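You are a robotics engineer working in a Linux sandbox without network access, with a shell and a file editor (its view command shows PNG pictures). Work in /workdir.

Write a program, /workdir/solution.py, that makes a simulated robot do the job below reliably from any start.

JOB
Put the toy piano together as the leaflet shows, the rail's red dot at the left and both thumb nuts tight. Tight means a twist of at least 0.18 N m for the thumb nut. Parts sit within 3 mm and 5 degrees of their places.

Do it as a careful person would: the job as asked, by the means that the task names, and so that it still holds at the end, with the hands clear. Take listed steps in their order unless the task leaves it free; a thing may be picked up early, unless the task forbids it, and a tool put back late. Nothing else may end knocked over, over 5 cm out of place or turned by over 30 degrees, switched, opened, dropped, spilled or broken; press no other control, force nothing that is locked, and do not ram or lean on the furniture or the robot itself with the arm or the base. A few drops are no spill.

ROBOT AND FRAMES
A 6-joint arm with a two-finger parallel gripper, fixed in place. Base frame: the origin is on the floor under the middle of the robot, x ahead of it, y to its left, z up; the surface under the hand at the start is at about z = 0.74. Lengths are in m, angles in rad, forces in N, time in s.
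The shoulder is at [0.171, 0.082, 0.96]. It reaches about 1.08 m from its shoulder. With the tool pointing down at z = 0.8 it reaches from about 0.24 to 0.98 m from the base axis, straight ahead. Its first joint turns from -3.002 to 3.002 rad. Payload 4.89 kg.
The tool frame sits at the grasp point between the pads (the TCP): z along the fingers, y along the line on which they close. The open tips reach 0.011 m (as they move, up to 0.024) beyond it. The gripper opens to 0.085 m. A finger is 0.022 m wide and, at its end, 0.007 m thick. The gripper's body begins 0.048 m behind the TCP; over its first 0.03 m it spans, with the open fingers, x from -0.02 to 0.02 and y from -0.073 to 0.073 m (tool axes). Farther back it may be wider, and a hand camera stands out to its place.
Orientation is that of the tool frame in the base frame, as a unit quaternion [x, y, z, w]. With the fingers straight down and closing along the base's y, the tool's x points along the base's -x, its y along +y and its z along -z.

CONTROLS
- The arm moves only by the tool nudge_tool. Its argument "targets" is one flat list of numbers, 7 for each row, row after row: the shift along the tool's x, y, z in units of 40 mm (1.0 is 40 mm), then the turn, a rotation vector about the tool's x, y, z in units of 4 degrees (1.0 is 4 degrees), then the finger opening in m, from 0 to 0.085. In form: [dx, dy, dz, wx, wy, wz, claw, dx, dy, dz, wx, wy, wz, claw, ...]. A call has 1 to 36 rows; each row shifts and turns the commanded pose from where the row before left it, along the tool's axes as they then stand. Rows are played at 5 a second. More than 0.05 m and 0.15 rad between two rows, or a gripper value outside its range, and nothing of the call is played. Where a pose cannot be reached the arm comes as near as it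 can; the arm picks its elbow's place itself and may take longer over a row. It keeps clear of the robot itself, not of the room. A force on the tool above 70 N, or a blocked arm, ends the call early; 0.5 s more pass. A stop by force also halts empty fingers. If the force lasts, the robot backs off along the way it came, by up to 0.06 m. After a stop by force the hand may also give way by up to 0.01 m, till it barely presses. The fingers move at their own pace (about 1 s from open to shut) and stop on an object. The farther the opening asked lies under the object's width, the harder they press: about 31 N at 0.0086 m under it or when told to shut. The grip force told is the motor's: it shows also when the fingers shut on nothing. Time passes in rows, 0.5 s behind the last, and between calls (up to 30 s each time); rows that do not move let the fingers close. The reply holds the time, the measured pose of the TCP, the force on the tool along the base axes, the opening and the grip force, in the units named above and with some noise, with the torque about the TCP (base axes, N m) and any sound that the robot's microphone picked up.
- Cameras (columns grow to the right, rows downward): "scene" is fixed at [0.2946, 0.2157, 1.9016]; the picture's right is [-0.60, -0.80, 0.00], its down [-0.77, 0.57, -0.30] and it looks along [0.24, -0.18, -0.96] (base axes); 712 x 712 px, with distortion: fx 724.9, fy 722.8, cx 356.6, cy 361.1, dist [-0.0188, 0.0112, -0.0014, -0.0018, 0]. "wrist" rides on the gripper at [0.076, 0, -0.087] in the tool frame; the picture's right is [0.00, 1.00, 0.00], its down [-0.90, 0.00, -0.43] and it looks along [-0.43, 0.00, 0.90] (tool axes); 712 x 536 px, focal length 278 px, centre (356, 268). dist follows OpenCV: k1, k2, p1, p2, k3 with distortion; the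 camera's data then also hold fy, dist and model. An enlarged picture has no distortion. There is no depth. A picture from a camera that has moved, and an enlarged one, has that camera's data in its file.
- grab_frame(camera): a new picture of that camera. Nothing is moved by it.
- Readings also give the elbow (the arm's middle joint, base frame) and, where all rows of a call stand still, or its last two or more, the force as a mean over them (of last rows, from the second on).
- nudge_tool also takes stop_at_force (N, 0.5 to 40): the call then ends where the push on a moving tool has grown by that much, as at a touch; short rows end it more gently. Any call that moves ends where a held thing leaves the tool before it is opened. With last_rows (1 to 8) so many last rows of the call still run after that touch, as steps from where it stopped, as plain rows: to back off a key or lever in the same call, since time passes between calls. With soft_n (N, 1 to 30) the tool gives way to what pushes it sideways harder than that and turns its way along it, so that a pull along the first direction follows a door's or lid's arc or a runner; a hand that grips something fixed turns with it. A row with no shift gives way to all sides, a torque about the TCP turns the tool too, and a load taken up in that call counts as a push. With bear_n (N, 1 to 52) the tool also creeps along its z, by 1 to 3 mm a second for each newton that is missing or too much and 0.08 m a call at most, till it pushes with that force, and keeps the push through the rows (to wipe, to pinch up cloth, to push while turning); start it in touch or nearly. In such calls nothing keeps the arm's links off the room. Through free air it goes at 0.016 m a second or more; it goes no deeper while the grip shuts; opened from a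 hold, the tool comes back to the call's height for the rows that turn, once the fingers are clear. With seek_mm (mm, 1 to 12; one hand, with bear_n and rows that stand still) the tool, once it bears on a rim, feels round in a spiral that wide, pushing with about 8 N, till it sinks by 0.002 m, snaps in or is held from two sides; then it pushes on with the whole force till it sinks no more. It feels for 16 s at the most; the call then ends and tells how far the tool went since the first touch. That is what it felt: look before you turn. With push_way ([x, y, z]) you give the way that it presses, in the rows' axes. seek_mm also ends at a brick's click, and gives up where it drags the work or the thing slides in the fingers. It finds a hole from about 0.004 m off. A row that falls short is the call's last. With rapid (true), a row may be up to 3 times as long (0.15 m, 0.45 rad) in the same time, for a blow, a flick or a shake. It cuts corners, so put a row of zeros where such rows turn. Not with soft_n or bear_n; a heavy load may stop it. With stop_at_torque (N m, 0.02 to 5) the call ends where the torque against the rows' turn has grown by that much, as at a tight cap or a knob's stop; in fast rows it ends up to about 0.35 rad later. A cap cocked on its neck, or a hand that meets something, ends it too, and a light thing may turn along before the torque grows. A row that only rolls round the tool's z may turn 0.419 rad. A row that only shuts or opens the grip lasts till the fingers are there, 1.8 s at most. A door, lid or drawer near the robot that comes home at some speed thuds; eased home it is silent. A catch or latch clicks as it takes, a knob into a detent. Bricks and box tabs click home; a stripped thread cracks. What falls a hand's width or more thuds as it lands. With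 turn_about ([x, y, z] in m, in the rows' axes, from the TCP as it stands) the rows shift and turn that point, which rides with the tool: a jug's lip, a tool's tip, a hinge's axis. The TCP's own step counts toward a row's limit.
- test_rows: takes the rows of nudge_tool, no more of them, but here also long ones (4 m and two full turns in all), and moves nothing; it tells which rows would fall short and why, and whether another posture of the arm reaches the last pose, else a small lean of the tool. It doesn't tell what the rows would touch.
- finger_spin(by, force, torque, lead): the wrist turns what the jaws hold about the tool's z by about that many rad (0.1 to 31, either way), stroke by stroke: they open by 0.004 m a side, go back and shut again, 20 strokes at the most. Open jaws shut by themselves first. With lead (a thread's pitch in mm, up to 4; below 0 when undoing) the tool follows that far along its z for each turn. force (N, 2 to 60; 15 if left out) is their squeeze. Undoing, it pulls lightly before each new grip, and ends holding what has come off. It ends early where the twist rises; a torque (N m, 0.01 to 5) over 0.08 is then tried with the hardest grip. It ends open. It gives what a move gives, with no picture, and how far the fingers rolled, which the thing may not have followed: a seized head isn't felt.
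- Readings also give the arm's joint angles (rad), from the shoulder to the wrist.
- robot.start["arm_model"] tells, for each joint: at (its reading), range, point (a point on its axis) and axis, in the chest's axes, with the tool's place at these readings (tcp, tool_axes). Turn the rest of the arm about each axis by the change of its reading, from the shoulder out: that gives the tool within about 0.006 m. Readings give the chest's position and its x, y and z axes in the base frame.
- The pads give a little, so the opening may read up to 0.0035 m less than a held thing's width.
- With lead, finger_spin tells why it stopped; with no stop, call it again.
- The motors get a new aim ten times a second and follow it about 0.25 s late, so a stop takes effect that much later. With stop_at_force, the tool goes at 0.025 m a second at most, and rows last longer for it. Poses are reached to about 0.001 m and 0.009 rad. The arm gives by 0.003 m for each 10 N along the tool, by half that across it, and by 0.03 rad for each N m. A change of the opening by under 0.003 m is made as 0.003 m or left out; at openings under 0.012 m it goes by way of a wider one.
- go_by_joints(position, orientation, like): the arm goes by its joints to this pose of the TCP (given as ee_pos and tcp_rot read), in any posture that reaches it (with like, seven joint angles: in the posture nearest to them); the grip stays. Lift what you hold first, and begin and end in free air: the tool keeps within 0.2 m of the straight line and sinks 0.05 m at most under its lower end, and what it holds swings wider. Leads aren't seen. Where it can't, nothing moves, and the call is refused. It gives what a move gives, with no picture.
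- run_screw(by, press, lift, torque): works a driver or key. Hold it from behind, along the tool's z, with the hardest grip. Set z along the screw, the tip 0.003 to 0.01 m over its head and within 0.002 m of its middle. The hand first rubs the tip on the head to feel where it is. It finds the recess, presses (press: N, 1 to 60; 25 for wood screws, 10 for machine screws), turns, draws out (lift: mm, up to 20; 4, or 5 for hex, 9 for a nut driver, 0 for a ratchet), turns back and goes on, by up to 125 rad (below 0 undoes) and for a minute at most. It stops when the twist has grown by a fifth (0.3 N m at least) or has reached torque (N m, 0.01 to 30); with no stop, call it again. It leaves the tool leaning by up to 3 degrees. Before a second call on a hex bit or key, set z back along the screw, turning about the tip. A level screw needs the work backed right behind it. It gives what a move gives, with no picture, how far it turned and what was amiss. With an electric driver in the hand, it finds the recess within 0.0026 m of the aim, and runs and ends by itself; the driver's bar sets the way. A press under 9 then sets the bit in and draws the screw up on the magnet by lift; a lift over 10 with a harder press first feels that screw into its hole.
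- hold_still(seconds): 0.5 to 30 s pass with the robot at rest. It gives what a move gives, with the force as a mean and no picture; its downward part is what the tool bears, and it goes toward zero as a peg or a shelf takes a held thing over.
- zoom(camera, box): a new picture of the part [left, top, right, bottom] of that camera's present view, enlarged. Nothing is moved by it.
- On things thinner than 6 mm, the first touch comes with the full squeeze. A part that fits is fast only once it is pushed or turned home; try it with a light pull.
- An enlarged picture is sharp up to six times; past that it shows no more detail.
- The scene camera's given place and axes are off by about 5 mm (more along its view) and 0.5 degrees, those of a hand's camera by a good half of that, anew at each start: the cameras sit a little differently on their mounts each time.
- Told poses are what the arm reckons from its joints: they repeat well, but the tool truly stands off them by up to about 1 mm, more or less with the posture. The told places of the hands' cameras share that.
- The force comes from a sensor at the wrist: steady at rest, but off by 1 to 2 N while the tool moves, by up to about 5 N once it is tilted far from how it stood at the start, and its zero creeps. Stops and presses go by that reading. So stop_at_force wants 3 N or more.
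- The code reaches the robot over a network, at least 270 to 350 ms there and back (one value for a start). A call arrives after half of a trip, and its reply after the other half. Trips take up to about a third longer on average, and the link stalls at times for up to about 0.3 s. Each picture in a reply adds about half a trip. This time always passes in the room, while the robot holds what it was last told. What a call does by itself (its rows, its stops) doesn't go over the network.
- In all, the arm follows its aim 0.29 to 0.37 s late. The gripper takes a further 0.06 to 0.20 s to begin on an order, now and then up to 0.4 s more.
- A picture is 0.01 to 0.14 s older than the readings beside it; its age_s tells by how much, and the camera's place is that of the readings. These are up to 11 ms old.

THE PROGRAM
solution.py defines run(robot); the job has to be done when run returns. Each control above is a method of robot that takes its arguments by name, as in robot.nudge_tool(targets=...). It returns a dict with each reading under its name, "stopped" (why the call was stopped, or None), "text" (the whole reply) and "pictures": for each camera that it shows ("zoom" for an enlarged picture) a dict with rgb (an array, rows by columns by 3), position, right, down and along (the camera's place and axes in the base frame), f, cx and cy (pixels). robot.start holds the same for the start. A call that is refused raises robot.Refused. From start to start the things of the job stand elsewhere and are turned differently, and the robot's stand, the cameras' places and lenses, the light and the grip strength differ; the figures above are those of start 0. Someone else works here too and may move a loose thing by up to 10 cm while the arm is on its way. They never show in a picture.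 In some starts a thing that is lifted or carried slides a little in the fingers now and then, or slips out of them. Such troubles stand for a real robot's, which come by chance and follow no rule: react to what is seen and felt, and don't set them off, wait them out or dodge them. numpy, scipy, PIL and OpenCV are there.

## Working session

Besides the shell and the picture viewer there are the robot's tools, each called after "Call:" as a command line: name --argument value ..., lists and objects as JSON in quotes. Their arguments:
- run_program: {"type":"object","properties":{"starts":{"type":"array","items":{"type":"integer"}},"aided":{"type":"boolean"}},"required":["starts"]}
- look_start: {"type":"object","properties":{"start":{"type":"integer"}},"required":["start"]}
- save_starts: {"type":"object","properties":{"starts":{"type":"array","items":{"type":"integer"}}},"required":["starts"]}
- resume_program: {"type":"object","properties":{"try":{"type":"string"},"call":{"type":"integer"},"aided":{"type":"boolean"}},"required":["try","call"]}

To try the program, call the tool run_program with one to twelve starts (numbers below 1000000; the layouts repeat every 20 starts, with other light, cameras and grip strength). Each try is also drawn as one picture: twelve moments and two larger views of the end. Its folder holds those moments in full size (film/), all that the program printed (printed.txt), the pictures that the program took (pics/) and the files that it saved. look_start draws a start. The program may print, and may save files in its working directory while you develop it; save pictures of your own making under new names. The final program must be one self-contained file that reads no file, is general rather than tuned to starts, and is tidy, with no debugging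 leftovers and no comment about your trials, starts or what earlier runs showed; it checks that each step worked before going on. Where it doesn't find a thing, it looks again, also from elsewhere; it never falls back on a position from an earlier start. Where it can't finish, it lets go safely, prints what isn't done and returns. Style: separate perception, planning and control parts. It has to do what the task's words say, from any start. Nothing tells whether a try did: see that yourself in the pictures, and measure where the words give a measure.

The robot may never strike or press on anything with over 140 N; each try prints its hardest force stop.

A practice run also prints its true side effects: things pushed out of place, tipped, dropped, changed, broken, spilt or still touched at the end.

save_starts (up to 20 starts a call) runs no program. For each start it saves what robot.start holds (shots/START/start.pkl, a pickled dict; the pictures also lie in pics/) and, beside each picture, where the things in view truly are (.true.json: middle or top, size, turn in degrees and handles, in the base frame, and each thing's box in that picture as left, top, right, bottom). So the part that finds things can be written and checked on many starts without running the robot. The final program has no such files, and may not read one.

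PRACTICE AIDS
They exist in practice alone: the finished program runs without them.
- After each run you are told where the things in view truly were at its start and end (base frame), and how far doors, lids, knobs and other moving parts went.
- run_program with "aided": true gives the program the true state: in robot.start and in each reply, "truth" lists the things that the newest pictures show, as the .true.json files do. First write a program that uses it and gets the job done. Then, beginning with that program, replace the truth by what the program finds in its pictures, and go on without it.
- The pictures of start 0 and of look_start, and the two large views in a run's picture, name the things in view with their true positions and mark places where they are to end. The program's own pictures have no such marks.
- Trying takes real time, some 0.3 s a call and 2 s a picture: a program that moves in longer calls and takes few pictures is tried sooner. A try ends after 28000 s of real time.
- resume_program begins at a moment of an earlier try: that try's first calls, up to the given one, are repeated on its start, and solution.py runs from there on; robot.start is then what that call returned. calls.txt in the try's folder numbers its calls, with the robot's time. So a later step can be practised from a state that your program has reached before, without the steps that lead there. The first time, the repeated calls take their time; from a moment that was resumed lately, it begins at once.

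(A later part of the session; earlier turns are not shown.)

```bash
cd /workdir; cat dev/src/c2_finding.py
```

```text
# =============================================================================
# Perception: finding the case, the mat and the loose parts.
# =============================================================================

class Chart:
    """A level grid of cells in some frame, on which pictures are laid as if seen from straight above."""

    def __init__(self, frame, xs, ys, cell):
        self.frame, self.cell = frame, cell
        x, y = np.meshgrid(np.arange(*xs, cell), np.arange(*ys, cell))
        self.grid = np.dstack([x, y, np.zeros_like(x)]).astype(float)
        self.points = carry(frame, self.grid)

    def paint(self, views, height, obstacles=()):
        """The colours at that height over the grid, mostly from the steepest views, and where they are known."""
        points = self.points + np.multiply.outer(height, Z)
        sparse = points[::3, ::3]
        total, weights = np.zeros(points.shape), np.zeros(points.shape[:2])
        for view in views:
            shown = view.shows(sparse.reshape(-1, 3), obstacles).reshape(sparse.shape[:2])
            steep = unit(view.eye - sparse)[..., 2].clip(0) ** 10
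            weight = cv2.resize(cv2.erode(steep * shown, np.ones((3, 3))), weights.shape[::-1])
            blur = max(0.5, 0.5 * self.cell / view.pixel_size(sparse[shown].mean(axis=0))) if shown.any() else 1
            total += weight[..., None] * view.colours(points, blur)
            weights += weight
        return (total / (weights[..., None] + 1e-12)).astype(np.float32), weights > 1e-5

    def bars(self, feature, known, length, width, count):
        """The count best places for a bar in which feature stands out on all sides: (contrast, pose)."""
        size = int(np.hypot(*feature.shape))
        long, wide, rim = (2 * round(mm / self.cell / 2) + 1 for mm in (length - 4, width - 3, 3))
        along, aside = (round((mm / 2 + 5) / self.cell) for mm in (length, width))
        filled = np.where(known, feature, np.median(feature[known])).astype(np.float32)
        best, headings = np.zeros(feature.shape, np.float32), np.zeros(feature.shape)
        for angle in np.arange(0, 180, np.clip(450 / length, 2, 6) if length > width else 45):
            matrix = cv2.getRotationMatrix2D((feature.shape[1] / 2, feature.shape[0] / 2), angle, 1)
            matrix[:, 2] += (size - feature.shape[1]) / 2, (size - feature.shape[0]) / 2
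            turned = cv2.warpAffine(filled, matrix, (size, size), borderMode=cv2.BORDER_REPLICATE)
            flank, end = cv2.blur(turned, (long, rim)), cv2.blur(turned, (rim, wide))
            around = np.array([np.roll(flank, aside, 0), np.roll(flank, -aside, 0),
                               np.roll(end, along, 1), np.roll(end, -along, 1)])
            contrast = cv2.blur(turned, (long, wide)) - (around.max(axis=0) + around.mean(axis=0)) / 2
            contrast = cv2.warpAffine(contrast, matrix, feature.shape[::-1], flags=cv2.WARP_INVERSE_MAP) * known
            headings[contrast > best] = angle
            best = np.maximum(best, contrast)
        found = []
        while len(found) < count and best.max() > 0:
            cell = np.unravel_index(best.argmax(), best.shape)
            place = pose(self.grid[cell]) @ turn(Z, headings[cell])
            found.append((best[cell], self.frame @ place))
            best[(np.abs(carry(inverse(place), self.grid))[..., :2] < (0.7 * length, width / 2 + 8)).all(axis=2)] = 0
        return found


def tones(colours):
    """The logarithms of red, green and blue."""
    return np.moveaxis(np.log(colours + 12), -1, 0)


def find_case(views):
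    """The case, found by its green bed between red walls, or None."""
    chart = Chart(shift(z=TABLE_HEIGHT + MAT_THICKNESS), (-200, 1100), (-1000, 900), 3.0)
    colours, known = chart.paint(views, 25)
    red, green, blue = tones(colours)
    bed = np.clip(green - red, -0.6, 0.4)
    guesses = [Body("case", place @ turn(Z, angle) @ shift(y=35))
               for _, place in chart.bars(bed, known, 191, 123, 2) for angle in (0, 180)]
    fitted = [fit(guess, views, (), (12, 12, 3, 0.05, 0.05, 4), 24) for guess in guesses]
    best = max(fitted, key=lambda case: merit(case, views, ()), default=None)
    return best if best and merit(best, views, ()) > 0.5 else None


def find_mat(views, case):
    """The grey-green mat that the case stands on."""
    chart = Chart(case.pose, (-640, 640), (-320, 280), 4.0)
    colours, known = chart.paint(views, 0, [case])
    red, green, blue = tones(colours)
    coolness = np.where(known, np.clip((green + blue) / 2 - red, -0.3, 0), -0.3 * ~stands_over(case, chart.points))
    size = (SHAPES["mat"].high - SHAPES["mat"].low)[:2] / chart.cell
    middle = chart.points.reshape(-1, 3)[cv2.blur(coolness, tuple(size.astype(int))).argmax()]
    return fit(Body("mat", pose(middle, case.pose[:3, :3])), views, [case], (10, 10, 0.3, 0.02, 0.02, 2), 24)


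SURE, LIKELY = 0.7, 0.5
WHITE_KEYS = ("right-notched key", "twin-notched key", "left-notched key", "plain key")
KEY_LIES = [turn(Z, 90) @ turn(Y, roll) for roll in (0, 90, -90)]


class Family:
    """Parts that look alike from afar.

    How many there are, the worth that leaves no doubt, the bars that they show as, and the ways they can lie.
    """

    def __init__(self, kinds, count, sure, bars, lies):
        self.kinds, self.count, self.sure, self.bars, self.lies = kinds, count, sure, bars, lies


def mottle(red, green, blue):
    return np.minimum(1, 3 * sum(np.hypot(*np.gradient(hue)) for hue in (red - blue, green - blue, red - green)))


def darkness(red, green, blue):
    return np.clip(np.median(green) - green, 0, 1.2)


def warmth(red, green, blue):
    return np.clip(red - green, -0.05, 0.08) + np.clip(red - blue, -0.1, 0.3) / 3


FAMILIES = [
    Family(("rail",), 1, 0.75, [(12, 240, 27, mottle), (12, 238, 24, lambda red, green, blue: red + blue)],
           [shift(x=x) @ turn(X, roll) for x in range(-36, 37, 12) for roll in (0, 90)]),
    Family(WHITE_KEYS, 8, 0.8, [(16, 120, 19, lambda red, green, blue: blue)], KEY_LIES),
    Family(("sharp key",), 5, 0.65, [(14, 75, 13, darkness), (12, 76, 21, darkness), (6, 72, 28, darkness)], KEY_LIES),
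    Family(("thumb nut",), 2, 0.7, [(12, 23, 23, lambda red, green, blue: red - 2 * blue)],
           [np.eye(4), turn(Z, 15), turn(X, 180)] + [turn(Z, way) @ turn(X, tilt) for tilt in (30, 60, 90) for way in range(0, 180, 30)]),
    Family(("music rest",), 1, 0.65, [(12, 122, 21, warmth), (40, 118, 36, warmth), (73, 90, 6, lambda red, green, blue: red),
                                (4, 110, 72, lambda red, green, blue: red)], [np.eye(4), turn(X, 90)]),
]


def family_of(kind):
    return next(family for family in FAMILIES if kind in family.kinds)


def laid_down(body, mat):
    """The body, raised or lowered and tilted till it rests on the mat, on the table or across the mat's edge."""
    poses = [pose(body.middle) @ step((0, 0, 0, *tilt, 0)) @ pose(-body.middle) @ body.pose
             for angle in np.arange(-12, 12.1, 1.5) for tilt in angle * long_axis(body)[[1, 0]][None] * (1, -1)]
    lifts = []
    for where in poses:
        points = carry(inverse(mat.pose) @ where, body.shape.points)
        over = ((points > mat.shape.low) & (points < mat.shape.high))[:, :2].all(axis=1)
        lifts.append((np.where(over, 0, -MAT_THICKNESS) - points[:, 2]).max())
    best = np.argmin(lifts)
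    return Body(body.kind, shift(z=lifts[best]) @ poses[best], body.shape)


def long_axis(body):
    """The level direction in which the body is longest."""
    return np.r_[np.linalg.svd((body.corners - body.middle)[:, :2])[2][0], 0]


def lying_frame(body):
    """Level axes at the body's middle, x along its length."""
    return pose(body.middle) @ turn(Z, heading(long_axis(body)))


def best_views(point, views, others, count):
    """The views that show the point largest."""
    shown = [view for view in views if view.shows(point[None], others)[0]]
    return sorted(shown, key=lambda view: view.pixel_size(point) / unit(view.eye - point)[2] ** 1.5)[:count]


def with_stand(body):
    """The stand that an upright music rest is in, as a list."""
    upright = body.kind == "music rest" and body.pose[2, 2] > 0.9
    return [Body("stand", body.pose)] if upright else []


def variants(body):
    """Every part of the body's family, each way round, that would fill the same box."""
    flips = [np.eye(4), turn(X, 180), turn(Y, 180), turn(Z, 180)]
    centred = body.pose @ pose(body.shape.middle)
    return [Body(kind, centred @ flip @ pose(-SHAPES[kind].middle))
            for kind in family_of(body.kind).kinds for flip in flips]


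def agree(one, other, tolerance):
    """Whether two bodies are the same part in the same pose, within tolerance in mm and degrees."""
    return one.kind == other.kind and np.abs(difference(one.pose, other.pose)).max() < tolerance


class Witness:
    """Tells from some views which loose part lies at a place and how, among other things on or beside the mat."""

    def __init__(self, views, others, mat):
        self.views, self.others, self.mat = views, others, mat

    def worth(self, body):
        """The merit, less where the part lies oddly or sinks into something, or isn't as dark as a sharp key is."""
        depth = -clearance(body, [self.mat, Body("table", self.mat.pose), *self.others], 0)
        value = merit(body, self.views, self.others + with_stand(body)) + 0.04 * (body.pose[2, 2] > 0.9)
        if body.kind == "sharp key":
            inside = carry(body.pose, [[(0, y, z) for y in range(-55, 10, 5)] for z in (3, 9, 14)])
            shades = [np.median(view.colours(inside)[..., 1], axis=1).min() / np.percentile(view.rgb[..., 1], 75)
                      for view in self.views]
            value -= 0.6 * max(0, min(shades) - 0.25)
        return value - 0.06 * np.clip(depth - 2, 0, 5)

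    def best_guess(self, guesses, spread, reach, belief=None):
        """The guess that is borne out best once it is fitted. In doubt, one that agrees with the belief wins."""
        def fitted(guess, scale):
            body = fit(guess, self.views, self.others + with_stand(guess), scale * np.array(spread), scale * reach,
                       lying_frame(guess))
            body.worth = self.worth(body)
            return body

        def score(body):
            return body.worth + 0.04 * (belief is not None and agree(body, belief, 25))

        def best_variant(body):
            return max([body] + [fitted(rival, 0.6) for rival in variants(body) if body.worth > 0.38], key=score)

        best = best_variant(max((fitted(guess, 1) for guess in guesses), key=score))
        if len(self.views) > 1 and 0.38 < best.worth < family_of(best.kind).sure:
            leaning = self.freely_fitted(best)
            if leaning.worth > max(0.62, best.worth + 0.06):
                return best_variant(leaning)
        return best

    def freely_fitted(self, body):
        """The part, fitted with leave to lean any way."""
        frame = lying_frame(body)
        corners = carry(inverse(frame), body.corners)
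        arms = [np.linalg.norm(np.cross(corners, axis), axis=1).max() for axis in (X, Y, Z)]
        found = search(body, self.views, self.others, np.r_[3, 3, 3, np.degrees(5 / np.array(arms))], frame, 14)
        found.worth = self.worth(found)
        return found

    def identify(self, family, place):
        """What lies at a bar's place, and how."""
        guesses = [laid_down(Body(kind, place @ turn(Z, angle) @ lie @ pose(-SHAPES[kind].middle)), self.mat)
                   for kind, lie, angle in itertools.product(family.kinds, family.lies, (0, 180))]
        return self.best_guess(guesses, (5, 4, 0.7, 1.5, 1, 4), 10)

    def recheck(self, body):
        """The part as these views show it, or None if it isn't there."""
        found = self.best_guess(variants(body), (2, 2, 0.3, 0.5, 0.2, 2), 7, body)
        return found if found.worth > LIKELY else None


def doubtful(body):
    """Whether a loose part calls for a closer look."""
    return body.worth < family_of(body.kind).sure or body.pose[2, 2] < 0.97


def find_at_seat(seat, views, others):
    """The part on its pins or, failing that, anyhow near its seat; None if it isn't seen."""
    frame = pose(seat.middle)
    found = search(seat, views, others, (0.5, 0.5, 4, 3, 1.5, 8 if seat.kind == "thumb nut" else 0.4), frame)
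    if found.worth < LIKELY:
        found = search(Body(seat.kind, raised(seat.pose, 10)), views, others, (4, 4, 7, 6, 10, 4), frame, 30)
    return found if found.worth > 0.45 else None


def find_in_hand(held, view, others, pads):
    """The held part as the view shows it. If it isn't plainly where it was gripped, it may have slid down or turned."""
    found = search(held, [view], others, (1.5, 0.4, 1, 1, 2, 0.7), pads, 6)
    if found.worth < 0.55 or np.abs(difference(pads, found.pose @ inverse(held.pose) @ pads)).max() > 1.8:
        for slide in (0, 4, 8, 12, 16):
            lower = Body(held.kind, raised(held.pose, -slide))
            rival = search(lower, [view], others, (2, 0.4, 2, 1.2, 6, 1), pads, 8)
            found = rival if rival.worth > found.worth + 0.015 else found
    return found


def is_home(body, seat):
    return (np.linalg.norm(body.middle - seat.middle) < 2.6
            and np.abs(difference(seat.pose, body.pose)[3:5]).max() < 4)


def find_parts(family, count, chart, views, mat, others, believed=()):
    """Up to count parts of a family within the chart, apart from the other things, the surest first."""
    bars = []
    for height, length, width, feature in family.bars:
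        colours, known = chart.paint(views, height, [body for body in others if body.kind == "case"])
        for body in others:
            near = np.linalg.norm(chart.points - body.middle, axis=2) < body.shape.radius + 80
            known[near] &= ~stands_over(body, chart.points[near])
        if known.any():
            bars += enumerate(chart.bars(feature(*tones(colours)), known, length, width, count + 7))
    found = list(believed)
    for _, (_, place) in sorted(bars, key=operator.itemgetter(0)):
        sure = [body for body in found if body.worth > SURE]
        near = best_views(place[:3, 3] + 10 * Z, views, others, 3)
        if near and len(sure) < count and not any(stands_over(body, place[:3, 3]) for body in sure):
            found.append(Witness(near, others + sure, mat).identify(family, place))
    kept = []
    for body in sorted(found, key=operator.attrgetter("worth"), reverse=True):
        if body.worth > LIKELY and not any(overlap(body, other) for other in others + kept):
            kept.append(body)
    return kept[:count]


def stands_over(body, points):
    """Whether the points lie within the body's box, as seen from above."""
    local = carry(inverse(body.pose), points * (1, 1, 0) + body.middle * Z)
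    return ((local > body.shape.low - 1) & (local < body.shape.high + 1)).all(axis=-1)


def overlap(one, other):
    """Whether two bodies can't both be there."""
    cores = carry(one.pose, [solid.corners.mean(axis=0) for solid in one.shape.solids])
    return other.distance(cores).min() < -1 or clearance(one, [other], 1) < -3
```

```bash
cd /workdir; cat dev/src/d1_routes.py dev/src/e_control.py
```

```text
# =============================================================================
# Planning: reach, clearance, routes and grips.
# =============================================================================

class Kinematics:
    """The arm's joint model, as the robot tells it."""

    MARGIN = np.array([0.1, 0.1, -0.01, 0.25, 0.1, 0.1, 0.05])

    def __init__(self, start):
        model, chest = start["arm_model"], np.array(start["chest position"])
        self.rest = np.array(model["at"])
        self.points = 1000 * (np.array(model["point"]) + chest)
        self.axes = np.array(model["axis"], float)
        self.tool = pose(1000 * (model["tcp"] + chest), nearest_rotation(np.array(model["tool_axes"]).T))
        self.lowest, self.highest = np.array(model["range"]).T

    def forward(self, joints):
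        """The tool's pose and every joint's point and axis."""
        turns = Rotation.from_rotvec(self.axes * (joints - self.rest)[:, None]).as_matrix()
        chain, points, axes = np.eye(4), [], []
        for point, axis, rotation in zip(self.points, self.axes, turns):
            points.append(carry(chain, point))
            axes.append(chain[:3, :3] @ axis)
            chain = chain @ pose(point - rotation @ point, rotation)
        return chain @ self.tool, np.array(points), np.array(axes)

    def bearing(self, position):
        return heading(position - self.points[0])

    def solve(self, tool, near=None):
        """Joint angles for a tool pose, or None. On the way from near, the joints may come closer to their stops."""
        joints, margin = (self.rest.copy(), self.MARGIN) if near is None else (near.copy(), 0.3 * self.MARGIN - 0.02)
        if near is None:
            swing = wrapped(self.bearing(tool[:3, 3]) - self.bearing(self.tool[:3, 3]))
            roll = heading(tool[:3, 1]) - heading(self.tool[:3, 1])
            joints[[0, 6]] += np.radians([swing, wrapped(swing - roll)])
        for _ in range(25):
            reached, points, axes = self.forward(joints)
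            twist = Rotation.from_matrix(tool[:3, :3] @ reached[:3, :3].T).as_rotvec()
            error = np.r_[(tool[:3, 3] - reached[:3, 3]) / 400, twist]
            if np.abs(error).max() < 1e-3:
                if near is None:
                    joints[6] = np.radians(wrapped(np.degrees(joints[6])))
                return joints if (np.minimum(joints - self.lowest, self.highest - joints) >= margin).all() else None
            jacobian = np.hstack([np.cross(axes, reached[:3, 3] - points) / 400, axes]).T
            change = jacobian.T @ np.linalg.solve(jacobian @ jacobian.T + 1e-3 * np.eye(6), error)
            joints += change / max(1, np.abs(change).max() / 0.5)
        return None

    def wrist(self, joints):
        """Points along the wrist's links."""
        points = self.forward(joints)[1]
        over_tool = points[6] + 100 * unit(points[6] - self.forward(joints)[0][:3, 3])
        chain = [points[4] + 150 * unit(points[3] - points[4]), points[4], points[5], over_tool]
        return np.vstack([np.linspace(a, b, 4) for a, b in zip(chain, chain[1:])])


def gap(a, b, enough):
    """The distance between two bodies, negative where they overlap; at most enough."""
    least = enough
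    for one, other in ((a, b), (b, a)):
        points = carry(inverse(other.pose) @ one.pose, one.shape.points)
        points = points[((points > other.shape.low - least) & (points < other.shape.high + least)).all(axis=1)]
        if len(points):
            least = min(least, other.shape.distance(points).min())
    return least


def clearance(body, obstacles, enough):
    least = enough
    for obstacle in obstacles:
        if np.linalg.norm(body.middle - obstacle.middle) < body.shape.radius + obstacle.shape.radius + enough:
            least = min(least, gap(body, obstacle, enough))
    return least


def between(start, end, count):
    """Poses on the straight way from start, which is left out, to end."""
    twist = difference(start, end)[3:]
    return [pose(start[:3, 3] + t * (end[:3, 3] - start[:3, 3]), (start @ step(np.r_[0, 0, 0, t * twist]))[:3, :3])
            for t in np.arange(1, count + 1) / count]


def raised(tool, height):
    return shift(z=height) @ tool


def hanging(position, facing, lean=0.0):
    """The tool pointing down, its camera looking toward the heading facing; lean swings the fingers that way."""
    return pose(position) @ turn(Z, facing) @ turn(Y, 180 - lean)


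class Router:
    """Finds the lowest way up, across and down that the joints allow and that keeps clear of things."""

    ROOM, SAG = 10.0, 8.0
    WRIST_RADIUS = 62.0
    WAYS = sorted(itertools.product((0, 15, 30, 45, 65, 90, 120, 160, 210, 270), (0, 60, -60, 130, -130)),
                  key=lambda way: way[0] + 0.8 * abs(way[1]))

    def __init__(self, kinematics):
        self.kinematics = kinematics

    def room(self, tool, opening, obstacles, load=None, enough=ROOM):
        """Clearance of the hand and of its load, a body posed in the tool's axes that may have slid down a little."""
        least = clearance(hand_at(tool, opening), obstacles, enough)
        if load is not None:
            least = min(least, clearance(Body(load.kind, raised(tool @ load.pose, -self.SAG)), obstacles, enough))
        return least

    def wrist_clear(self, joints, obstacles):
        points = self.kinematics.wrist(joints)
        return all(obstacle.distance(points).min() > self.WRIST_RADIUS for obstacle in obstacles)

    def reaches(self, tool, obstacles):
        joints = self.kinematics.solve(tool)
        return joints is not None and self.wrist_clear(joints, obstacles)

    def across(self, start, end, roll, bulge):
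        """Poses from start to end in an arc that bulges to one side, the wrist rolling evenly by about roll."""
        bearing = self.kinematics.bearing
        swing = wrapped(bearing(end[:3, 3]) - bearing(start[:3, 3]))
        unturned = pose(end[:3, 3], (turn(Z, roll - swing) @ end)[:3, :3])
        size, aside = difference(start, unturned), turn(Z, heading(end[:3, 3] - start[:3, 3]))[:3, 1]
        length = np.hypot(np.linalg.norm(size[:3]), np.pi * bulge)
        count = int(max(length / 15, np.linalg.norm(size[3:]) / 5, abs(swing - roll) / 5)) + 1
        poses = []
        for k, tool in enumerate(between(start, unturned, count), 1):
            position = tool[:3, 3] + bulge * np.sin(np.pi * k / count) * aside
            yaw = wrapped(bearing(position) - bearing(start[:3, 3])) - roll * k / count
            poses.append(pose(position, (turn(Z, yaw) @ tool)[:3, :3]))
        return poses

    def route(self, start, joints, end, room, obstacles):
        """Legs (lists of poses) from start to end, or None. room tells the clearance at a pose."""
        goal = self.kinematics.solve(end)
        if goal is None:
            return None
        roll = np.degrees(goal[6] - joints[6])

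        @functools.cache
        def lifts(rise):
            level = min(start[2, 3], end[2, 3]) + rise
            return self.lift(start, joints, level, room), self.lift(end, goal, level, room)

        for rise, bulge in self.WAYS:
            up, down = lifts(rise)
            if up and down:
                legs = [up, self.across(up[-1], down[-1], roll, bulge), between(down[-1], end, 8)]
                if all(room(tool) >= self.ROOM for tool in legs[1][:-1]) and self.followable(legs, joints, obstacles):
                    return legs
        return None

    def lift(self, tool, joints, level, room):
        """A leg up to the level, or None. At the edge of the reach or under an overhang it slants to the shoulder."""
        inward = unit((self.kinematics.points[0] - tool[:3, 3]) * (1, 1, 0))
        least = min(4, room(tool)) - 0.5
        for slope in (0, 0.25, 0.5, 0.9):
            height = max(0, level - tool[2, 3])
            leg = between(tool, pose(height * (Z + slope * inward)) @ tool, int(height / 12) + 1)
            if self.kinematics.solve(leg[-1], joints) is not None and all(room(place) >= least for place in leg):
                return leg
        return None

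    def followable(self, legs, joints, obstacles):
        for tool in itertools.chain(legs[0][-1:], legs[1][1::2], legs[2][-1:]):
            joints = self.kinematics.solve(tool, joints)
            if joints is None or not self.wrist_clear(joints, obstacles):
                return False
        return True


AIM_ROW = 165
CLEAR_VIEW = (136, 0, 576, 331)


def aimed(point, distance, facing, lean):
    """The tool pose from which the point shows in the middle of the picture's part that the fingers leave clear."""
    tool = hanging((0, 0, 0), facing, lean)
    sight = (tool @ CAMERA_MOUNT)[:3, :3] @ unit(np.array([0, AIM_ROW - CAMERA_CENTRE[1], CAMERA_FOCAL]))
    return pose(point - distance * sight - carry(tool, CAMERA_MOUNT[:3, 3])) @ tool


def framing(tool, points):
    """The region to enlarge so that the points fill the picture."""
    local = carry(inverse(tool @ CAMERA_MOUNT), points)
    pixels = local[:, :2] / np.maximum(local[:, 2:], 1) * CAMERA_FOCAL + CAMERA_CENTRE
    whole = 2 * CAMERA_CENTRE
    low, high = np.clip([pixels.min(axis=0) - 18, pixels.max(axis=0) + 18], 0, whole)
    size = whole * max(*((high - low) / whole), 1 / 6)
    corner = np.clip((low + high - size) / 2, 0, whole - size)
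    return np.r_[corner, corner + size]


# =============================================================================
# Control: the arm, the fingers and the hand's camera.
# =============================================================================

class Setback(Exception):
    """A step didn't go as planned."""


class Arm:
    """Plays poses as rows of nudge_tool and keeps the latest readings."""

    ROW_SHIFT, ROW_TURN, ROW_ROLL, CALL_ROWS = 46.0, 8.0, 22.0, 36

    def __init__(self, robot):
        self.robot = robot
        self.claw, self.hold, self.lens, self.offset = FULL_OPENING, None, Lens(), np.eye(4)
        self.read(robot.start)

    def call(self, control, **arguments):
        try:
            return getattr(self.robot, control)(**arguments)
        except self.robot.Refused as refusal:
            raise Setback(f"{control} was refused: {refusal}") from refusal

    def read(self, reply):
        self.reading = pose(1000 * np.array(reply["ee_pos"]), Rotation.from_quat(reply["tcp_rot"]).as_matrix())
        self.tool, self.lead = self.reading @ self.offset, np.eye(4)
        self.joints = np.array(reply["joint angles"])
        self.opening = 1000 * reply["grip_width"]
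        self.force, self.torque = np.array(reply["force"]), np.array(reply["torque"])
        self.stopped = reply["stopped"]
        if self.hold is not None and self.opening < self.hold - 2:
            self.hold = None
            raise Setback("the part slipped out of the fingers")

    @property
    def aim(self):
        """The pose that the next row starts from. The arm lands with some scatter, so a miss is only half made up for."""
        return self.tool @ self.lead

    def play(self, poses, claws=None, **options):
        """One row for each pose. Tells whether all rows ran."""
        claws = [self.claw] * len(poses) if claws is None else claws
        rows = [np.r_[difference(a, b) / (40, 40, 40, 4, 4, 4), claw / 1000]
                for a, b, claw in zip([self.aim] + poses, poses, claws)]
        self.claw = claws[-1]
        for start in range(0, len(rows), self.CALL_ROWS):
            targets = np.ravel(rows[start:start + self.CALL_ROWS]).tolist()
            self.read(self.call("nudge_tool", targets=targets, **options))
            if self.stopped:
                return False
        miss = difference(self.tool, poses[-1])
        self.lead = step(miss / 2 * (np.abs(miss).max() < 1.5))
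        return True

    def paced(self, start, leg, pace):
        """Rows along a leg that speed up and slow down, at up to pace times the longest row."""
        poses = [start] + leg
        steps = np.array([difference(a, b) for a, b in zip(poses, leg)])
        effort = np.maximum(np.linalg.norm(steps[:, :3], axis=1) / self.ROW_SHIFT,
                            np.linalg.norm(steps[:, 3:], axis=1) / self.ROW_TURN) / pace
        done = np.r_[0, np.cumsum(effort + 1e-9)]
        if done[-1] < 1e-3:
            return []
        for count in itertools.count(1):
            speeds = np.minimum(1, 0.35 * np.minimum(np.arange(count) + 1, count - np.arange(count)))
            if speeds.sum() >= done[-1]:
                break
        places = np.interp(np.cumsum(speeds) / speeds.sum() * done[-1], done, np.arange(len(done)))
        indices = np.minimum(places.astype(int), len(leg) - 1)
        return [poses[k] @ step((place - k) * steps[k]) for k, place in zip(indices, places)]

    def travel(self, legs, pace=1.0, claw=None):
        """Follows the legs; the fingers go to claw once the first leg is behind."""
        rows, claws, start = [], [], self.tool
        for leg in legs:
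            rows += self.paced(start, leg, pace)
            claws += [self.claw if claw is None or leg is legs[0] else claw] * (len(rows) - len(claws))
            start = leg[-1]
        if claw is not None and abs(claw - self.claw) > 1:
            waits = max(0, 5 - claws.count(claw))
            rows, claws = rows + [start] * waits, claws + [claw] * waits
        return self.play(rows, claws) if rows else True

    def move(self, target, pace=1.0):
        return self.travel([between(self.tool, target, 8)], pace)

    def settle(self, target, tolerance, points=((0, 0, 0),), tries=3):
        """Corrects the pose until the points, given in the tool's axes, are within tolerance of their level places."""
        for _ in range(tries):
            errors = (carry(self.tool, points) - carry(target, points)) * (1, 1, 0.5)
            if np.linalg.norm(errors, axis=1).max() < tolerance:
                return True
            self.play([target])
        return False

    def feel(self, target, force, stride):
        """Goes straight to the target in short rows. Tells whether it got there without meeting that force."""
        size = difference(self.tool, target)
        count = int(max(np.linalg.norm(size[:3]) / stride, np.linalg.norm(size[3:]) / 2)) + 1
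        return self.play(between(self.tool, target, count), stop_at_force=force)

    def grip(self, opening):
        self.hold = None
        self.play([self.aim], [np.clip(opening, 0, FULL_OPENING)])

    def grasp(self, width):
        """Squeezes a thing of that width. Tells whether the fingers stopped on it."""
        self.grip(width - 9)
        self.hold = self.opening if width - 4.5 < self.opening < width + 2 else None
        return self.hold is not None

    def strokes(self, count, sweep, shut, wide, torque):
        """Rolls forward with the fingers shut and back with them wide, count times, or till the twist reaches torque."""
        angles = np.linspace(0, sweep, int(sweep / self.ROW_ROLL) + 2)
        stroke = [(angle, shut) for angle in angles] + [(angle, wide) for angle in angles[::-1]]
        angles, claws = zip(*(stroke * count)[:-len(angles)])
        return self.play([self.aim @ turn(Z, angle) for angle in angles], claws, stop_at_torque=torque)

    def twist(self, sweep, torque):
        """Rolls on in small steps, by sweep at most. Tells whether the twist, read at rest, stayed up near torque."""
        start, readings = self.aim, [0.0, 0.0]
        for angle in np.arange(1.5, sweep, 1.5):
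            self.play([start @ turn(Z, angle)])
            readings.append(-self.torque @ self.tool[:3, 2])
            if readings[-1] >= torque and readings[-2] >= 0.7 * torque or np.mean(readings[-3:]) >= 0.92 * torque:
                note("  twist", np.array(readings) * 100)
                return True
        note("  twist failed", np.array(readings) * 100)
        return False

    def photograph(self, region=None, opening=None):
        """A view from the hand's camera. From here on the tool's pose is reckoned from that view's."""
        if region is None:
            picture = self.call("grab_frame", camera="wrist")["pictures"]["wrist"]
        else:
            picture = self.call("zoom", camera="wrist", box=[round(edge) for edge in region])["pictures"]["zoom"]
        view = View(picture, self.opening if opening is None else opening, self.lens)
        self.offset, self.tool = inverse(self.reading) @ view.tool, view.tool
        return view
```

```bash
cd /workdir; cat dev/src/d2_grips.py; cat dev/devtools.py
```

```text
WHITE_ORDER = [WHITE_KEYS[k] for k in (0, 1, 2, 0, 1, 1, 2, 3)]
STEPS = [
    *((f"white key {k + 1}", WHITE_ORDER[k], shift(x, PIN_ROW, FELT_TOP)) for k, x in enumerate(WHITE_XS)),
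    *((f"sharp key {k + 1}", "sharp key", shift(x, PIN_ROW, FELT_TOP)) for k, x in enumerate(SHARP_XS)),
    ("rail", "rail", shift(0, PIN_ROW, CHEEK_TOP)),
    ("left thumb nut", "thumb nut", shift(-STUD_X, PIN_ROW, RAIL_TOP)),
    ("right thumb nut", "thumb nut", shift(STUD_X, PIN_ROW, RAIL_TOP)),
    ("music rest", "music rest", shift(0, SLOT_Y, LID_TOP)),
]


class Insertion:
    """How a part goes in.

    The points that are aimed; their heights over the seat when just clear, to go for, and low enough to let go;
    the part's play; and how far toward the player it is aimed, to keep a key's tail off the ledge behind it.
    """

    def __init__(self, points, entry, goal, enough, play, shy=0.0):
        self.points, self.entry, self.goal = np.array(points, float), entry, goal
        self.enough, self.play, self.shy = np.array(enough), play, shy


INSERTIONS = {
    **dict.fromkeys(WHITE_KEYS, Insertion([(0, 0, 0), (0, -89, 0)], 19, 12.8, (16.2, 14.6), 0.6, 0.6)),
    "sharp key": Insertion([(0, 0, 0), (0, -51, 0)], 19, 11.5, 13, 0.5, 0.6),
    "rail": Insertion([(-STUD_X, 0, 0), (STUD_X, 0, 0)], 29, 18, 20.5, 0.7),
    "thumb nut": Insertion([(0, 0, 0)], 15, 2, 9, 0.9),
    "music rest": Insertion([(-55, 0, 0), (55, 0, 0)], 15, 2, 5, 1.1),
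}


class Bench:
    """What is known of the things on the table."""

    def __init__(self):
        self.case, self.mat, self.stand = None, None, None
        self.loose, self.seated, self.outline = [], [], SHAPES["case"]

    def add_seated(self, kind, place):
        self.seated.append((kind, place))
        self.outline = self.outline.joined(SHAPES[kind], place)

    @property
    def piano(self):
        """The case with all that is seated in it, as one body."""
        return Body("case", self.case.pose, self.outline)

    @property
    def strays(self):
        """The loose parts that lie on the piano."""
        return [part for part in self.loose if stands_over(self.case, part.middle)]

    def missing(self, family):
        known = [kind for kind, _ in self.seated] + [body.kind for body in self.loose]
        return family.count - sum(kind in family.kinds for kind in known)

    @property
    def complete(self):
        return not any(self.missing(family) > 0 for family in FAMILIES)

    def seat(self, kind, place):
        return Body(kind, self.case.pose @ place)

    def solids(self, without=()):
        """The things that can hide one another."""
        things = [self.case, *(self.seat(*seated) for seated in self.seated), *self.loose, self.stand]
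        return [thing for thing in things if thing and thing not in without]

    def witness(self, views):
        return Witness(views, self.solids(), self.mat)

    def obstacles(self, without=()):
        """All that the hand has to keep clear of. The leaflet leans back from behind the mat and the parts."""
        if self.case is None:
            return []
        ground = (self.mat or self.case).pose
        corners = carry(inverse(ground), np.vstack([body.corners for body in self.solids()]))
        foot = max(SHAPES["mat"].high[1], corners[corners[:, 0] > 0, 1].max()) + 5
        fixed = [Body("pins", self.case.pose), Body("table", ground), Body("leaflet", ground @ shift(y=foot))]
        return self.solids(without) + fixed + [self.mat] * bool(self.mat)


class Grip:
    """The tool's pose in a part's axes while it holds the part, and the part's width between the pads."""

    def __init__(self, tool, width):
        self.tool, self.width = tool, width

    @classmethod
    def at(cls, tip, closing, approach, width):
        return cls(pose(tip - approach * tip_reach(width), np.c_[np.cross(closing, approach), closing, approach]), width)


def fitting_grips(kind):
    """The grips in which a part can go to its seat, the handiest first."""
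    def from_above(tips, closing, width, leans=(0,)):
        return [Grip.at(np.array(tip) + 8 * abs(np.sin(np.radians(lean))) * Z, side * closing,
                        carry(turn(closing, lean), -Z), width) for lean in leans for tip in tips for side in (-1, 1)]

    if kind in WHITE_KEYS:
        return from_above([(0, -77, 6.5), (0, -77, 10.8), (0, -92, 10.8)], X, 22.2, (0, 12, -12))
    if kind == "sharp key":
        return from_above([(0, -30, 13), (0, -30, 20), (0, -48, 20)], X, 10.8, (0, 12, -12))
    if kind == "rail":
        return [Grip.at(np.array([side * x, 0, z]), side * Y, carry(turn(Y, side * lean), -Z), 25.8)
                for x, z, lean in ((107, 9.3, 45), (110, 8.5, 38)) for side in (1, -1)]
    if kind == "thumb nut":
        return from_above([(0, 0, 5.5)], X, 25.2)[:1]
    return [Grip.at(np.array([-side * 22, 0, 55]), side * Y, carry(turn(Y, side * lean), -Z), 6.0)
            for lean in (0, 12, -12) for side in (1, -1)]


def pinches(kind):
    """Boxes within a part whose two faces across an axis the pads can bear on: (axis, low corner, high corner)."""
    if kind in WHITE_KEYS:
        tail = SHAPES[kind].solids[-1].corners
        left, right = tail[:, 0].min(), tail[:, 0].max()
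        return [(0, (-11.1, -108, 0), (11.1, -66, 16.8)), (0, (left, -52, 0), (right, 11.9, 16.8)),
                (2, (-11, -108, 0), (11, -66, 16.8)), (2, (-5.5, -66, 0), (5.5, 0, 16.8))]
    if kind == "sharp key":
        return [(0, (-5.4, -63, 0), (5.4, -15, 27.8)), (1, (-5.4, -63.4, 0), (5.4, 11.9, 16.8))]
    if kind == "rail":
        return [(1, (-118, -12.9, 0), (118, 12.9, 13.8))]
    if kind == "thumb nut":
        return [(0, (-12.6, -3.5, 4.5), (12.6, 3.5, 15.5))]
    return [(1, (-55, -3, 20), (55, 3, 70))]


def stances(kind):
    """The part's axes that may point up when it is set down, the most useful first."""
    return [Z] + {"sharp key": [X, -X], "thumb nut": [Y, -Y]}.get(kind, [Y] * (kind in WHITE_KEYS))


def alike(body):
    """The body in each pose in which it is just the same."""
    angles = range(0, 360, 30) if body.kind == "thumb nut" else [0]
    return [Body(body.kind, body.pose @ turn(Z, angle)) for angle in angles]


def turning_grips(kind, ups):
    """Grips that keep the pads off the ground whichever of the part's directions in ups points up, the best first."""
    shape, ranked = SHAPES[kind], []
    for axis, low, high in pinches(kind):
        closing, low, high = np.eye(3)[axis], np.array(low), np.array(high)
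        if np.abs(ups @ closing).max() > 0.35:
            continue

        def spread_over(margin, spacing):
            counts = np.minimum(30, (high - low + 2 * margin) / spacing).astype(int) + 1
            lines = [np.linspace(a - margin, b + margin, count) for a, b, count in zip(low, high, counts)]
            lines[axis] = [(low[axis] + high[axis]) / 2]
            return box(*lines)

        face, width = spread_over(0, 1.0), (high - low)[axis]
        area = np.prod(high - low) / width
        for angle in range(0, 360, 9):
            approach = carry(turn(closing, angle), np.roll(closing, 1))
            steepness, aside = (ups @ -approach).min(), np.cross(closing, approach)
            if steepness < 0.57:
                continue
            tips = spread_over(6, 0.7)
            dip = 11 * np.abs(ups @ aside) + (width / 2 + 7) * np.abs(ups @ closing)
            tips = tips[(tips @ ups.T - dip > (shape.corners @ ups.T).min(axis=0) + 2).all(axis=1)]
            behind, beside = ((tips @ way)[:, None] - face @ way for way in (approach, aside))
            covered = (behind > 0) & (behind < 30) & (np.abs(beside) < 11)
            share = covered.mean(axis=1)
            off_middle = np.linalg.norm(covered @ face / np.maximum(covered.sum(axis=1), 1)[:, None] - shape.middle, axis=1)
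            off_pad = np.abs((beside * covered).sum(axis=1)) / np.maximum(covered.sum(axis=1), 1)
            score = np.minimum(share * area, 160) / 160 + steepness - off_middle / 150 - off_pad / 100
            score[share * area < min(30, area / 2)] = -np.inf
            sections = np.floor((tips - shape.middle)[:, (high - low).argmax()] / 5 + 0.5)
            for section in np.unique(sections[np.isfinite(score)]):
                best = np.where(sections == section, score, -np.inf).argmax()
                ranked += [(score[best], Grip.at(tips[best], side * closing, approach, width)) for side in (1, -1)]
    return [grip for _, grip in sorted(ranked, key=operator.itemgetter(0), reverse=True)]


class Plan:
    """How to take a part, and where to put it down if it can't go straight to its seat."""

    def __init__(self, body, grip, tool, opening):
        self.body, self.grip, self.tool, self.opening, self.spot = body, grip, tool, opening, None


class Planner:
    """Chooses grips and places that are within reach and leave the hand room."""

    STAND_OFF, GREATEST_DROP = 55.0, 13.5
    PATIENCE = 15.0  # seconds of computing for each way of taking a part

    def __init__(self, router, bench):
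        self.router, self.bench = router, bench
        self.final_grips = []

    def approach(self, body, grip, obstacles, roll=0):
        """The widest way for the hand to come to the grip or leave it, leaning sideways by roll, or None."""
        tips = shift(z=tip_reach(grip.width) - 3)
        tool = body.pose @ grip.tool @ tips @ turn(X, roll) @ inverse(tips)
        way = [tool @ shift(z=-back) for back in (0, 10, 25, self.STAND_OFF)]
        if tool[2, 2] > -0.5 or self.router.room(tool, grip.width, obstacles, enough=1.5) < 1.2:
            return None
        if not all(self.router.reaches(place, obstacles) for place in way[::3]):
            return None
        for margin in (9, 6, 4):
            opening = min(FULL_OPENING, grip.width + 2 * margin)
            if all(self.router.room(place, opening, [body, *obstacles], enough=2) >= 2 for place in way):
                return Plan(body, grip, tool, opening)
        return None

    def can_seat(self, seat, grip):
        """Whether the hand can bring a part down over its seat in that grip, low enough, and open there."""
        tool, obstacles = seat.pose @ grip.tool, self.bench.obstacles(without=self.bench.strays)
        lowest = max(self.GREATEST_DROP * ("key" in seat.kind), INSERTIONS[seat.kind].goal)
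        ways = [(lowest, 5)] + [(lowest + height, 0) for height in range(0, 40, 6)]
        return (all(self.router.reaches(raised(tool, height), obstacles) for height in (0, 45))
                and all(self.router.room(raised(tool, height), grip.width + wider, obstacles, enough=1) > 0.7
                        for height, wider in ways))

    def straight_to(self, seat, part, obstacles, rolls):
        """A plan that takes the part to its seat in one grip, or None."""
        for grip, roll in itertools.product(self.final_grips * (part.kind == seat.kind), rolls):
            bodies = [body for body in alike(part) if abs((body.pose @ grip.tool)[2, 1]) < 0.3]
            plan = first(self.approach(body, grip, obstacles, roll) for body in self.handiest(bodies, grip))
            if plan:
                return plan
        return None

    def handiest(self, bodies, grip):
        """The poses in the order of how plainly the camera sees the part, and how little the wrist has to turn."""
        def awkwardness(body):
            tool = body.pose @ grip.tool
            eye, outward = carry(tool @ shift(z=-self.STAND_OFF), CAMERA_MOUNT[:3, 3]), unit(tool[:3, 3] * (1, 1, 0))
            hidden = np.any([other.hides(eye, carry(body.pose, body.shape.points[::8]), 0)
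                             for other in self.bench.solids() if other.kind != body.kind], axis=0).mean()
            return 8 * hidden + 4 * abs(tool[2, 1]) + tool[:3, 0] @ outward / 4

        return sorted(bodies, key=awkwardness)

    def by_way_of_table(self, seat, part, obstacles, rolls):
        """A plan that sets the part down in the open, upright or nearer to upright, or None."""
        for up in stances(part.kind):
            deadline = time.process_time() + self.PATIENCE
            for body in sorted(alike(part), key=lambda body: abs(body.pose[2, 0]))[:6]:
                if up[2] == 0 and body.pose[2, :3] @ up > 0.7:
                    continue
                for grip, roll in itertools.product(turning_grips(body.kind, np.array([body.pose[2, :3], up])), rolls):
                    plan = time.process_time() < deadline and self.approach(body, grip, obstacles, roll)
                    if plan:
                        plan.spot = self.free_spot(seat, body, grip, up, obstacles)
                        if plan.spot:
                            return plan
        return None

    def free_spot(self, seat, body, grip, up, obstacles):
        """The part standing on the bare table before the mat, where that grip can leave it, or None."""
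        mat = self.bench.mat
        level = pose(axes=Rotation.align_vectors([Z], [body.pose[:3, :3] @ up])[0].as_matrix() @ body.pose[:3, :3])
        places = carry(mat.pose, box(range(-330, 331, 55), (-190, -240), [-MAT_THICKNESS]))
        standing = [thing for thing in obstacles if thing.kind != "table"]
        middle = (body.middle + 2 * self.bench.case.middle) / 3
        for place in sorted(places, key=lambda place: np.linalg.norm(place - middle)):
            for angle in (0, 45, -45, 90, -90, 135, -135, 180):
                spot = Body(body.kind, pose(place) @ turn(Z, angle) @ level @ pose(-body.shape.middle))
                spot.pose = raised(spot.pose, place[2] - spot.corners[:, 2].min())
                if (clearance(spot, standing, 30) >= 30 and self.approach(spot, grip, obstacles)
                        and self.leads_on(seat, spot, up, obstacles)):
                    return spot
        return None

    def leads_on(self, seat, spot, up, obstacles):
        """Whether a part that stands at the spot could be taken on from there, to its seat or to be turned upright."""
        if seat is None or seat.kind != spot.kind or up[2] < 0:
            return True
        if up[2] > 0:
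            return self.straight_to(seat, spot, obstacles, [0]) is not None
        return any(self.approach(spot, grip, obstacles) for grip in turning_grips(spot.kind, np.array([up, Z]))[:8])

    def resting_place(self, body, grip):
        """Where a part that is held in that grip can be left, or None."""
        if body.kind == "music rest" and self.bench.stand:
            return Body(body.kind, self.bench.stand.pose)
        up = max(np.vstack([np.eye(3), -np.eye(3)]), key=lambda axis: body.pose[2, :3] @ axis)
        return self.free_spot(None, body, grip, up, self.bench.obstacles())

    def next_move(self, seat):
        """The loose part to take next for a seat and the plan for it, or None."""
        self.final_grips = [grip for grip in fitting_grips(seat.kind) if self.can_seat(seat, grip)]
        parts = sorted((part for part in self.bench.loose if part.kind == seat.kind),
                       key=lambda part: np.linalg.norm(part.middle - seat.middle) + 150 * doubtful(part))
        parts = self.bench.strays or parts or [part for part in self.bench.loose if part.kind in family_of(seat.kind).kinds and part.pose[2, 2] < 0.7]
        for rolls, way, part in itertools.product(([0], [9, -9]), (self.straight_to, self.by_way_of_table), parts):
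            plan = way(seat, part, self.bench.obstacles(without=[part]), rolls)
            if plan:
                return part, plan
        for part in parts:
            beside = [other for other in self.bench.loose if other is not part and other.kind != "music rest"]
            for other in sorted(beside, key=lambda other: gap(part, other, 60)):
                plan = gap(part, other, 60) < 45 and self.by_way_of_table(
                    None, other, self.bench.obstacles(without=[other]), [0, 9, -9])
                if plan:
                    return other, plan
        return None

import pickle, os, faulthandler
faulthandler.dump_traceback_later(5400, exit=True)
np.set_printoptions(suppress=True, precision=1, linewidth=200)
def _fmt(a):
    if isinstance(a, np.ndarray): return '[' + ' '.join(f'{v:.1f}' if abs(a).max() > .5 else f'{v:.2f}' for v in a.ravel()) + ']'
    if isinstance(a, (float, np.floating)): return f'{a:.2f}'
    if isinstance(a, (tuple, list)): return ' '.join(map(_fmt, a))
    return str(a)
CALLS = [0]
def note(*a):
    with open('notes.txt', 'a') as f: f.write(f'{CALLS[0]} ' + _fmt(a) + '\n')
class Counting:
    def __init__(s, robot): s._r = robot; s.start = robot.start; s.Refused = robot.Refused
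    def __getattr__(s, n):
        f = getattr(s._r, n)
        def g(**k):
            CALLS[0] += 1
            r = f(**k)
            if r.get('stopped'): note('   STOP', r['stopped'])
            s.last = r
            if 'sound' in r.get('text', ''): note('   SOUND', [l for l in r['text'].split('\n') if 'sound' in l])
            if 'ee_pos' in r:
                t = np.array(k.get('targets', [0] * 7)).reshape(-1, 7)
                with open('trace.txt', 'a') as o: o.write(f'{CALLS[0]} {n} ' + _fmt((len(t), t[:, :3].sum(0) * 40, t[:, 3:6].sum(0) * 4, t[-1, 6] * 1000, '->', np.array(r['ee_pos']) * 1000, r['grip_width'] * 1000, np.array(r['force']), np.array(r['torque']), r['stopped'])) + str({a: b for a, b in k.items() if a != 'targets'}) + '\n')
                with open('texts.txt', 'a') as o: o.write(f'{CALLS[0]} ' + r['text'] + '\n')
            return r
        return g
def dump(c, name, prefix='state'):
    b = c.bench; P = lambda x: x and (x.kind, x.pose, x.worth)
    pickle.dump(dict(calls=CALLS[0], kin=c.router.kinematics.__dict__, lens=c.arm.lens.offset, offset=c.arm.offset, claw=c.arm.claw, hold=c.arm.hold, case=P(b.case), mat=P(b.mat), stand=P(b.stand), loose=[P(x) for x in b.loose], seated=b.seated, load=P(c.load), width=c.width,
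       arm={k: getattr(c.arm, k) for k in ('tool', 'reading', 'joints', 'opening', 'force', 'torque', 'stopped')}), open(f'{prefix}_{name}.pkl', 'wb'))
def restore(robot, d):
    def B(t):
        if t is None: return None
        b = Body(t[0], t[1]); b.worth = t[2]; return b
    c = Carrier.__new__(Carrier); k = Kinematics.__new__(Kinematics); k.__dict__.update(d['kin']); c.router = Router(k)
    a = c.arm = Arm.__new__(Arm); a.robot = robot; a.lens = Lens(); a.lens.offset = d['lens']; a.offset = d['offset']; a.claw = d['claw']; a.__dict__.update(d['arm'])
    b = c.bench = Bench(); b.case = B(d['case']); a.hold = d.get('hold'); b.mat = B(d['mat']); b.stand = B(d['stand']); b.loose = [B(x) for x in d['loose']]; [b.add_seated(*t) for t in d['seated']]; a.lead = np.eye(4); c.load = B(d['load']); c.width = d['width']; CALLS[0] = d['calls']
    return c

def resumed(robot):
    return restore(robot, pickle.load(open(open('/workdir/dev/resume.txt').read().strip(), 'rb')))

def job_of(c):
    j = Job.__new__(Job); j.carrier = c; j.arm, j.bench = c.arm, c.bench; j.scout, j.fitter = Scout(c), Fitter(c); return j
_run = run
def run(robot):
    _run(Counting(robot))
_CARRIER = []
_ci = Carrier.__init__
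def _carrier_init(self, robot): _ci(self, robot); _CARRIER.append(self)
Carrier.__init__ = _carrier_init
_ph = Arm.photograph
def _photograph(self, *a):
    v = _ph(self, *a)
    if _CARRIER and _CARRIER[0].bench.case: dump(_CARRIER[0], CALLS[0], 'shot')
    return v
Arm.photograph = _photograph
```

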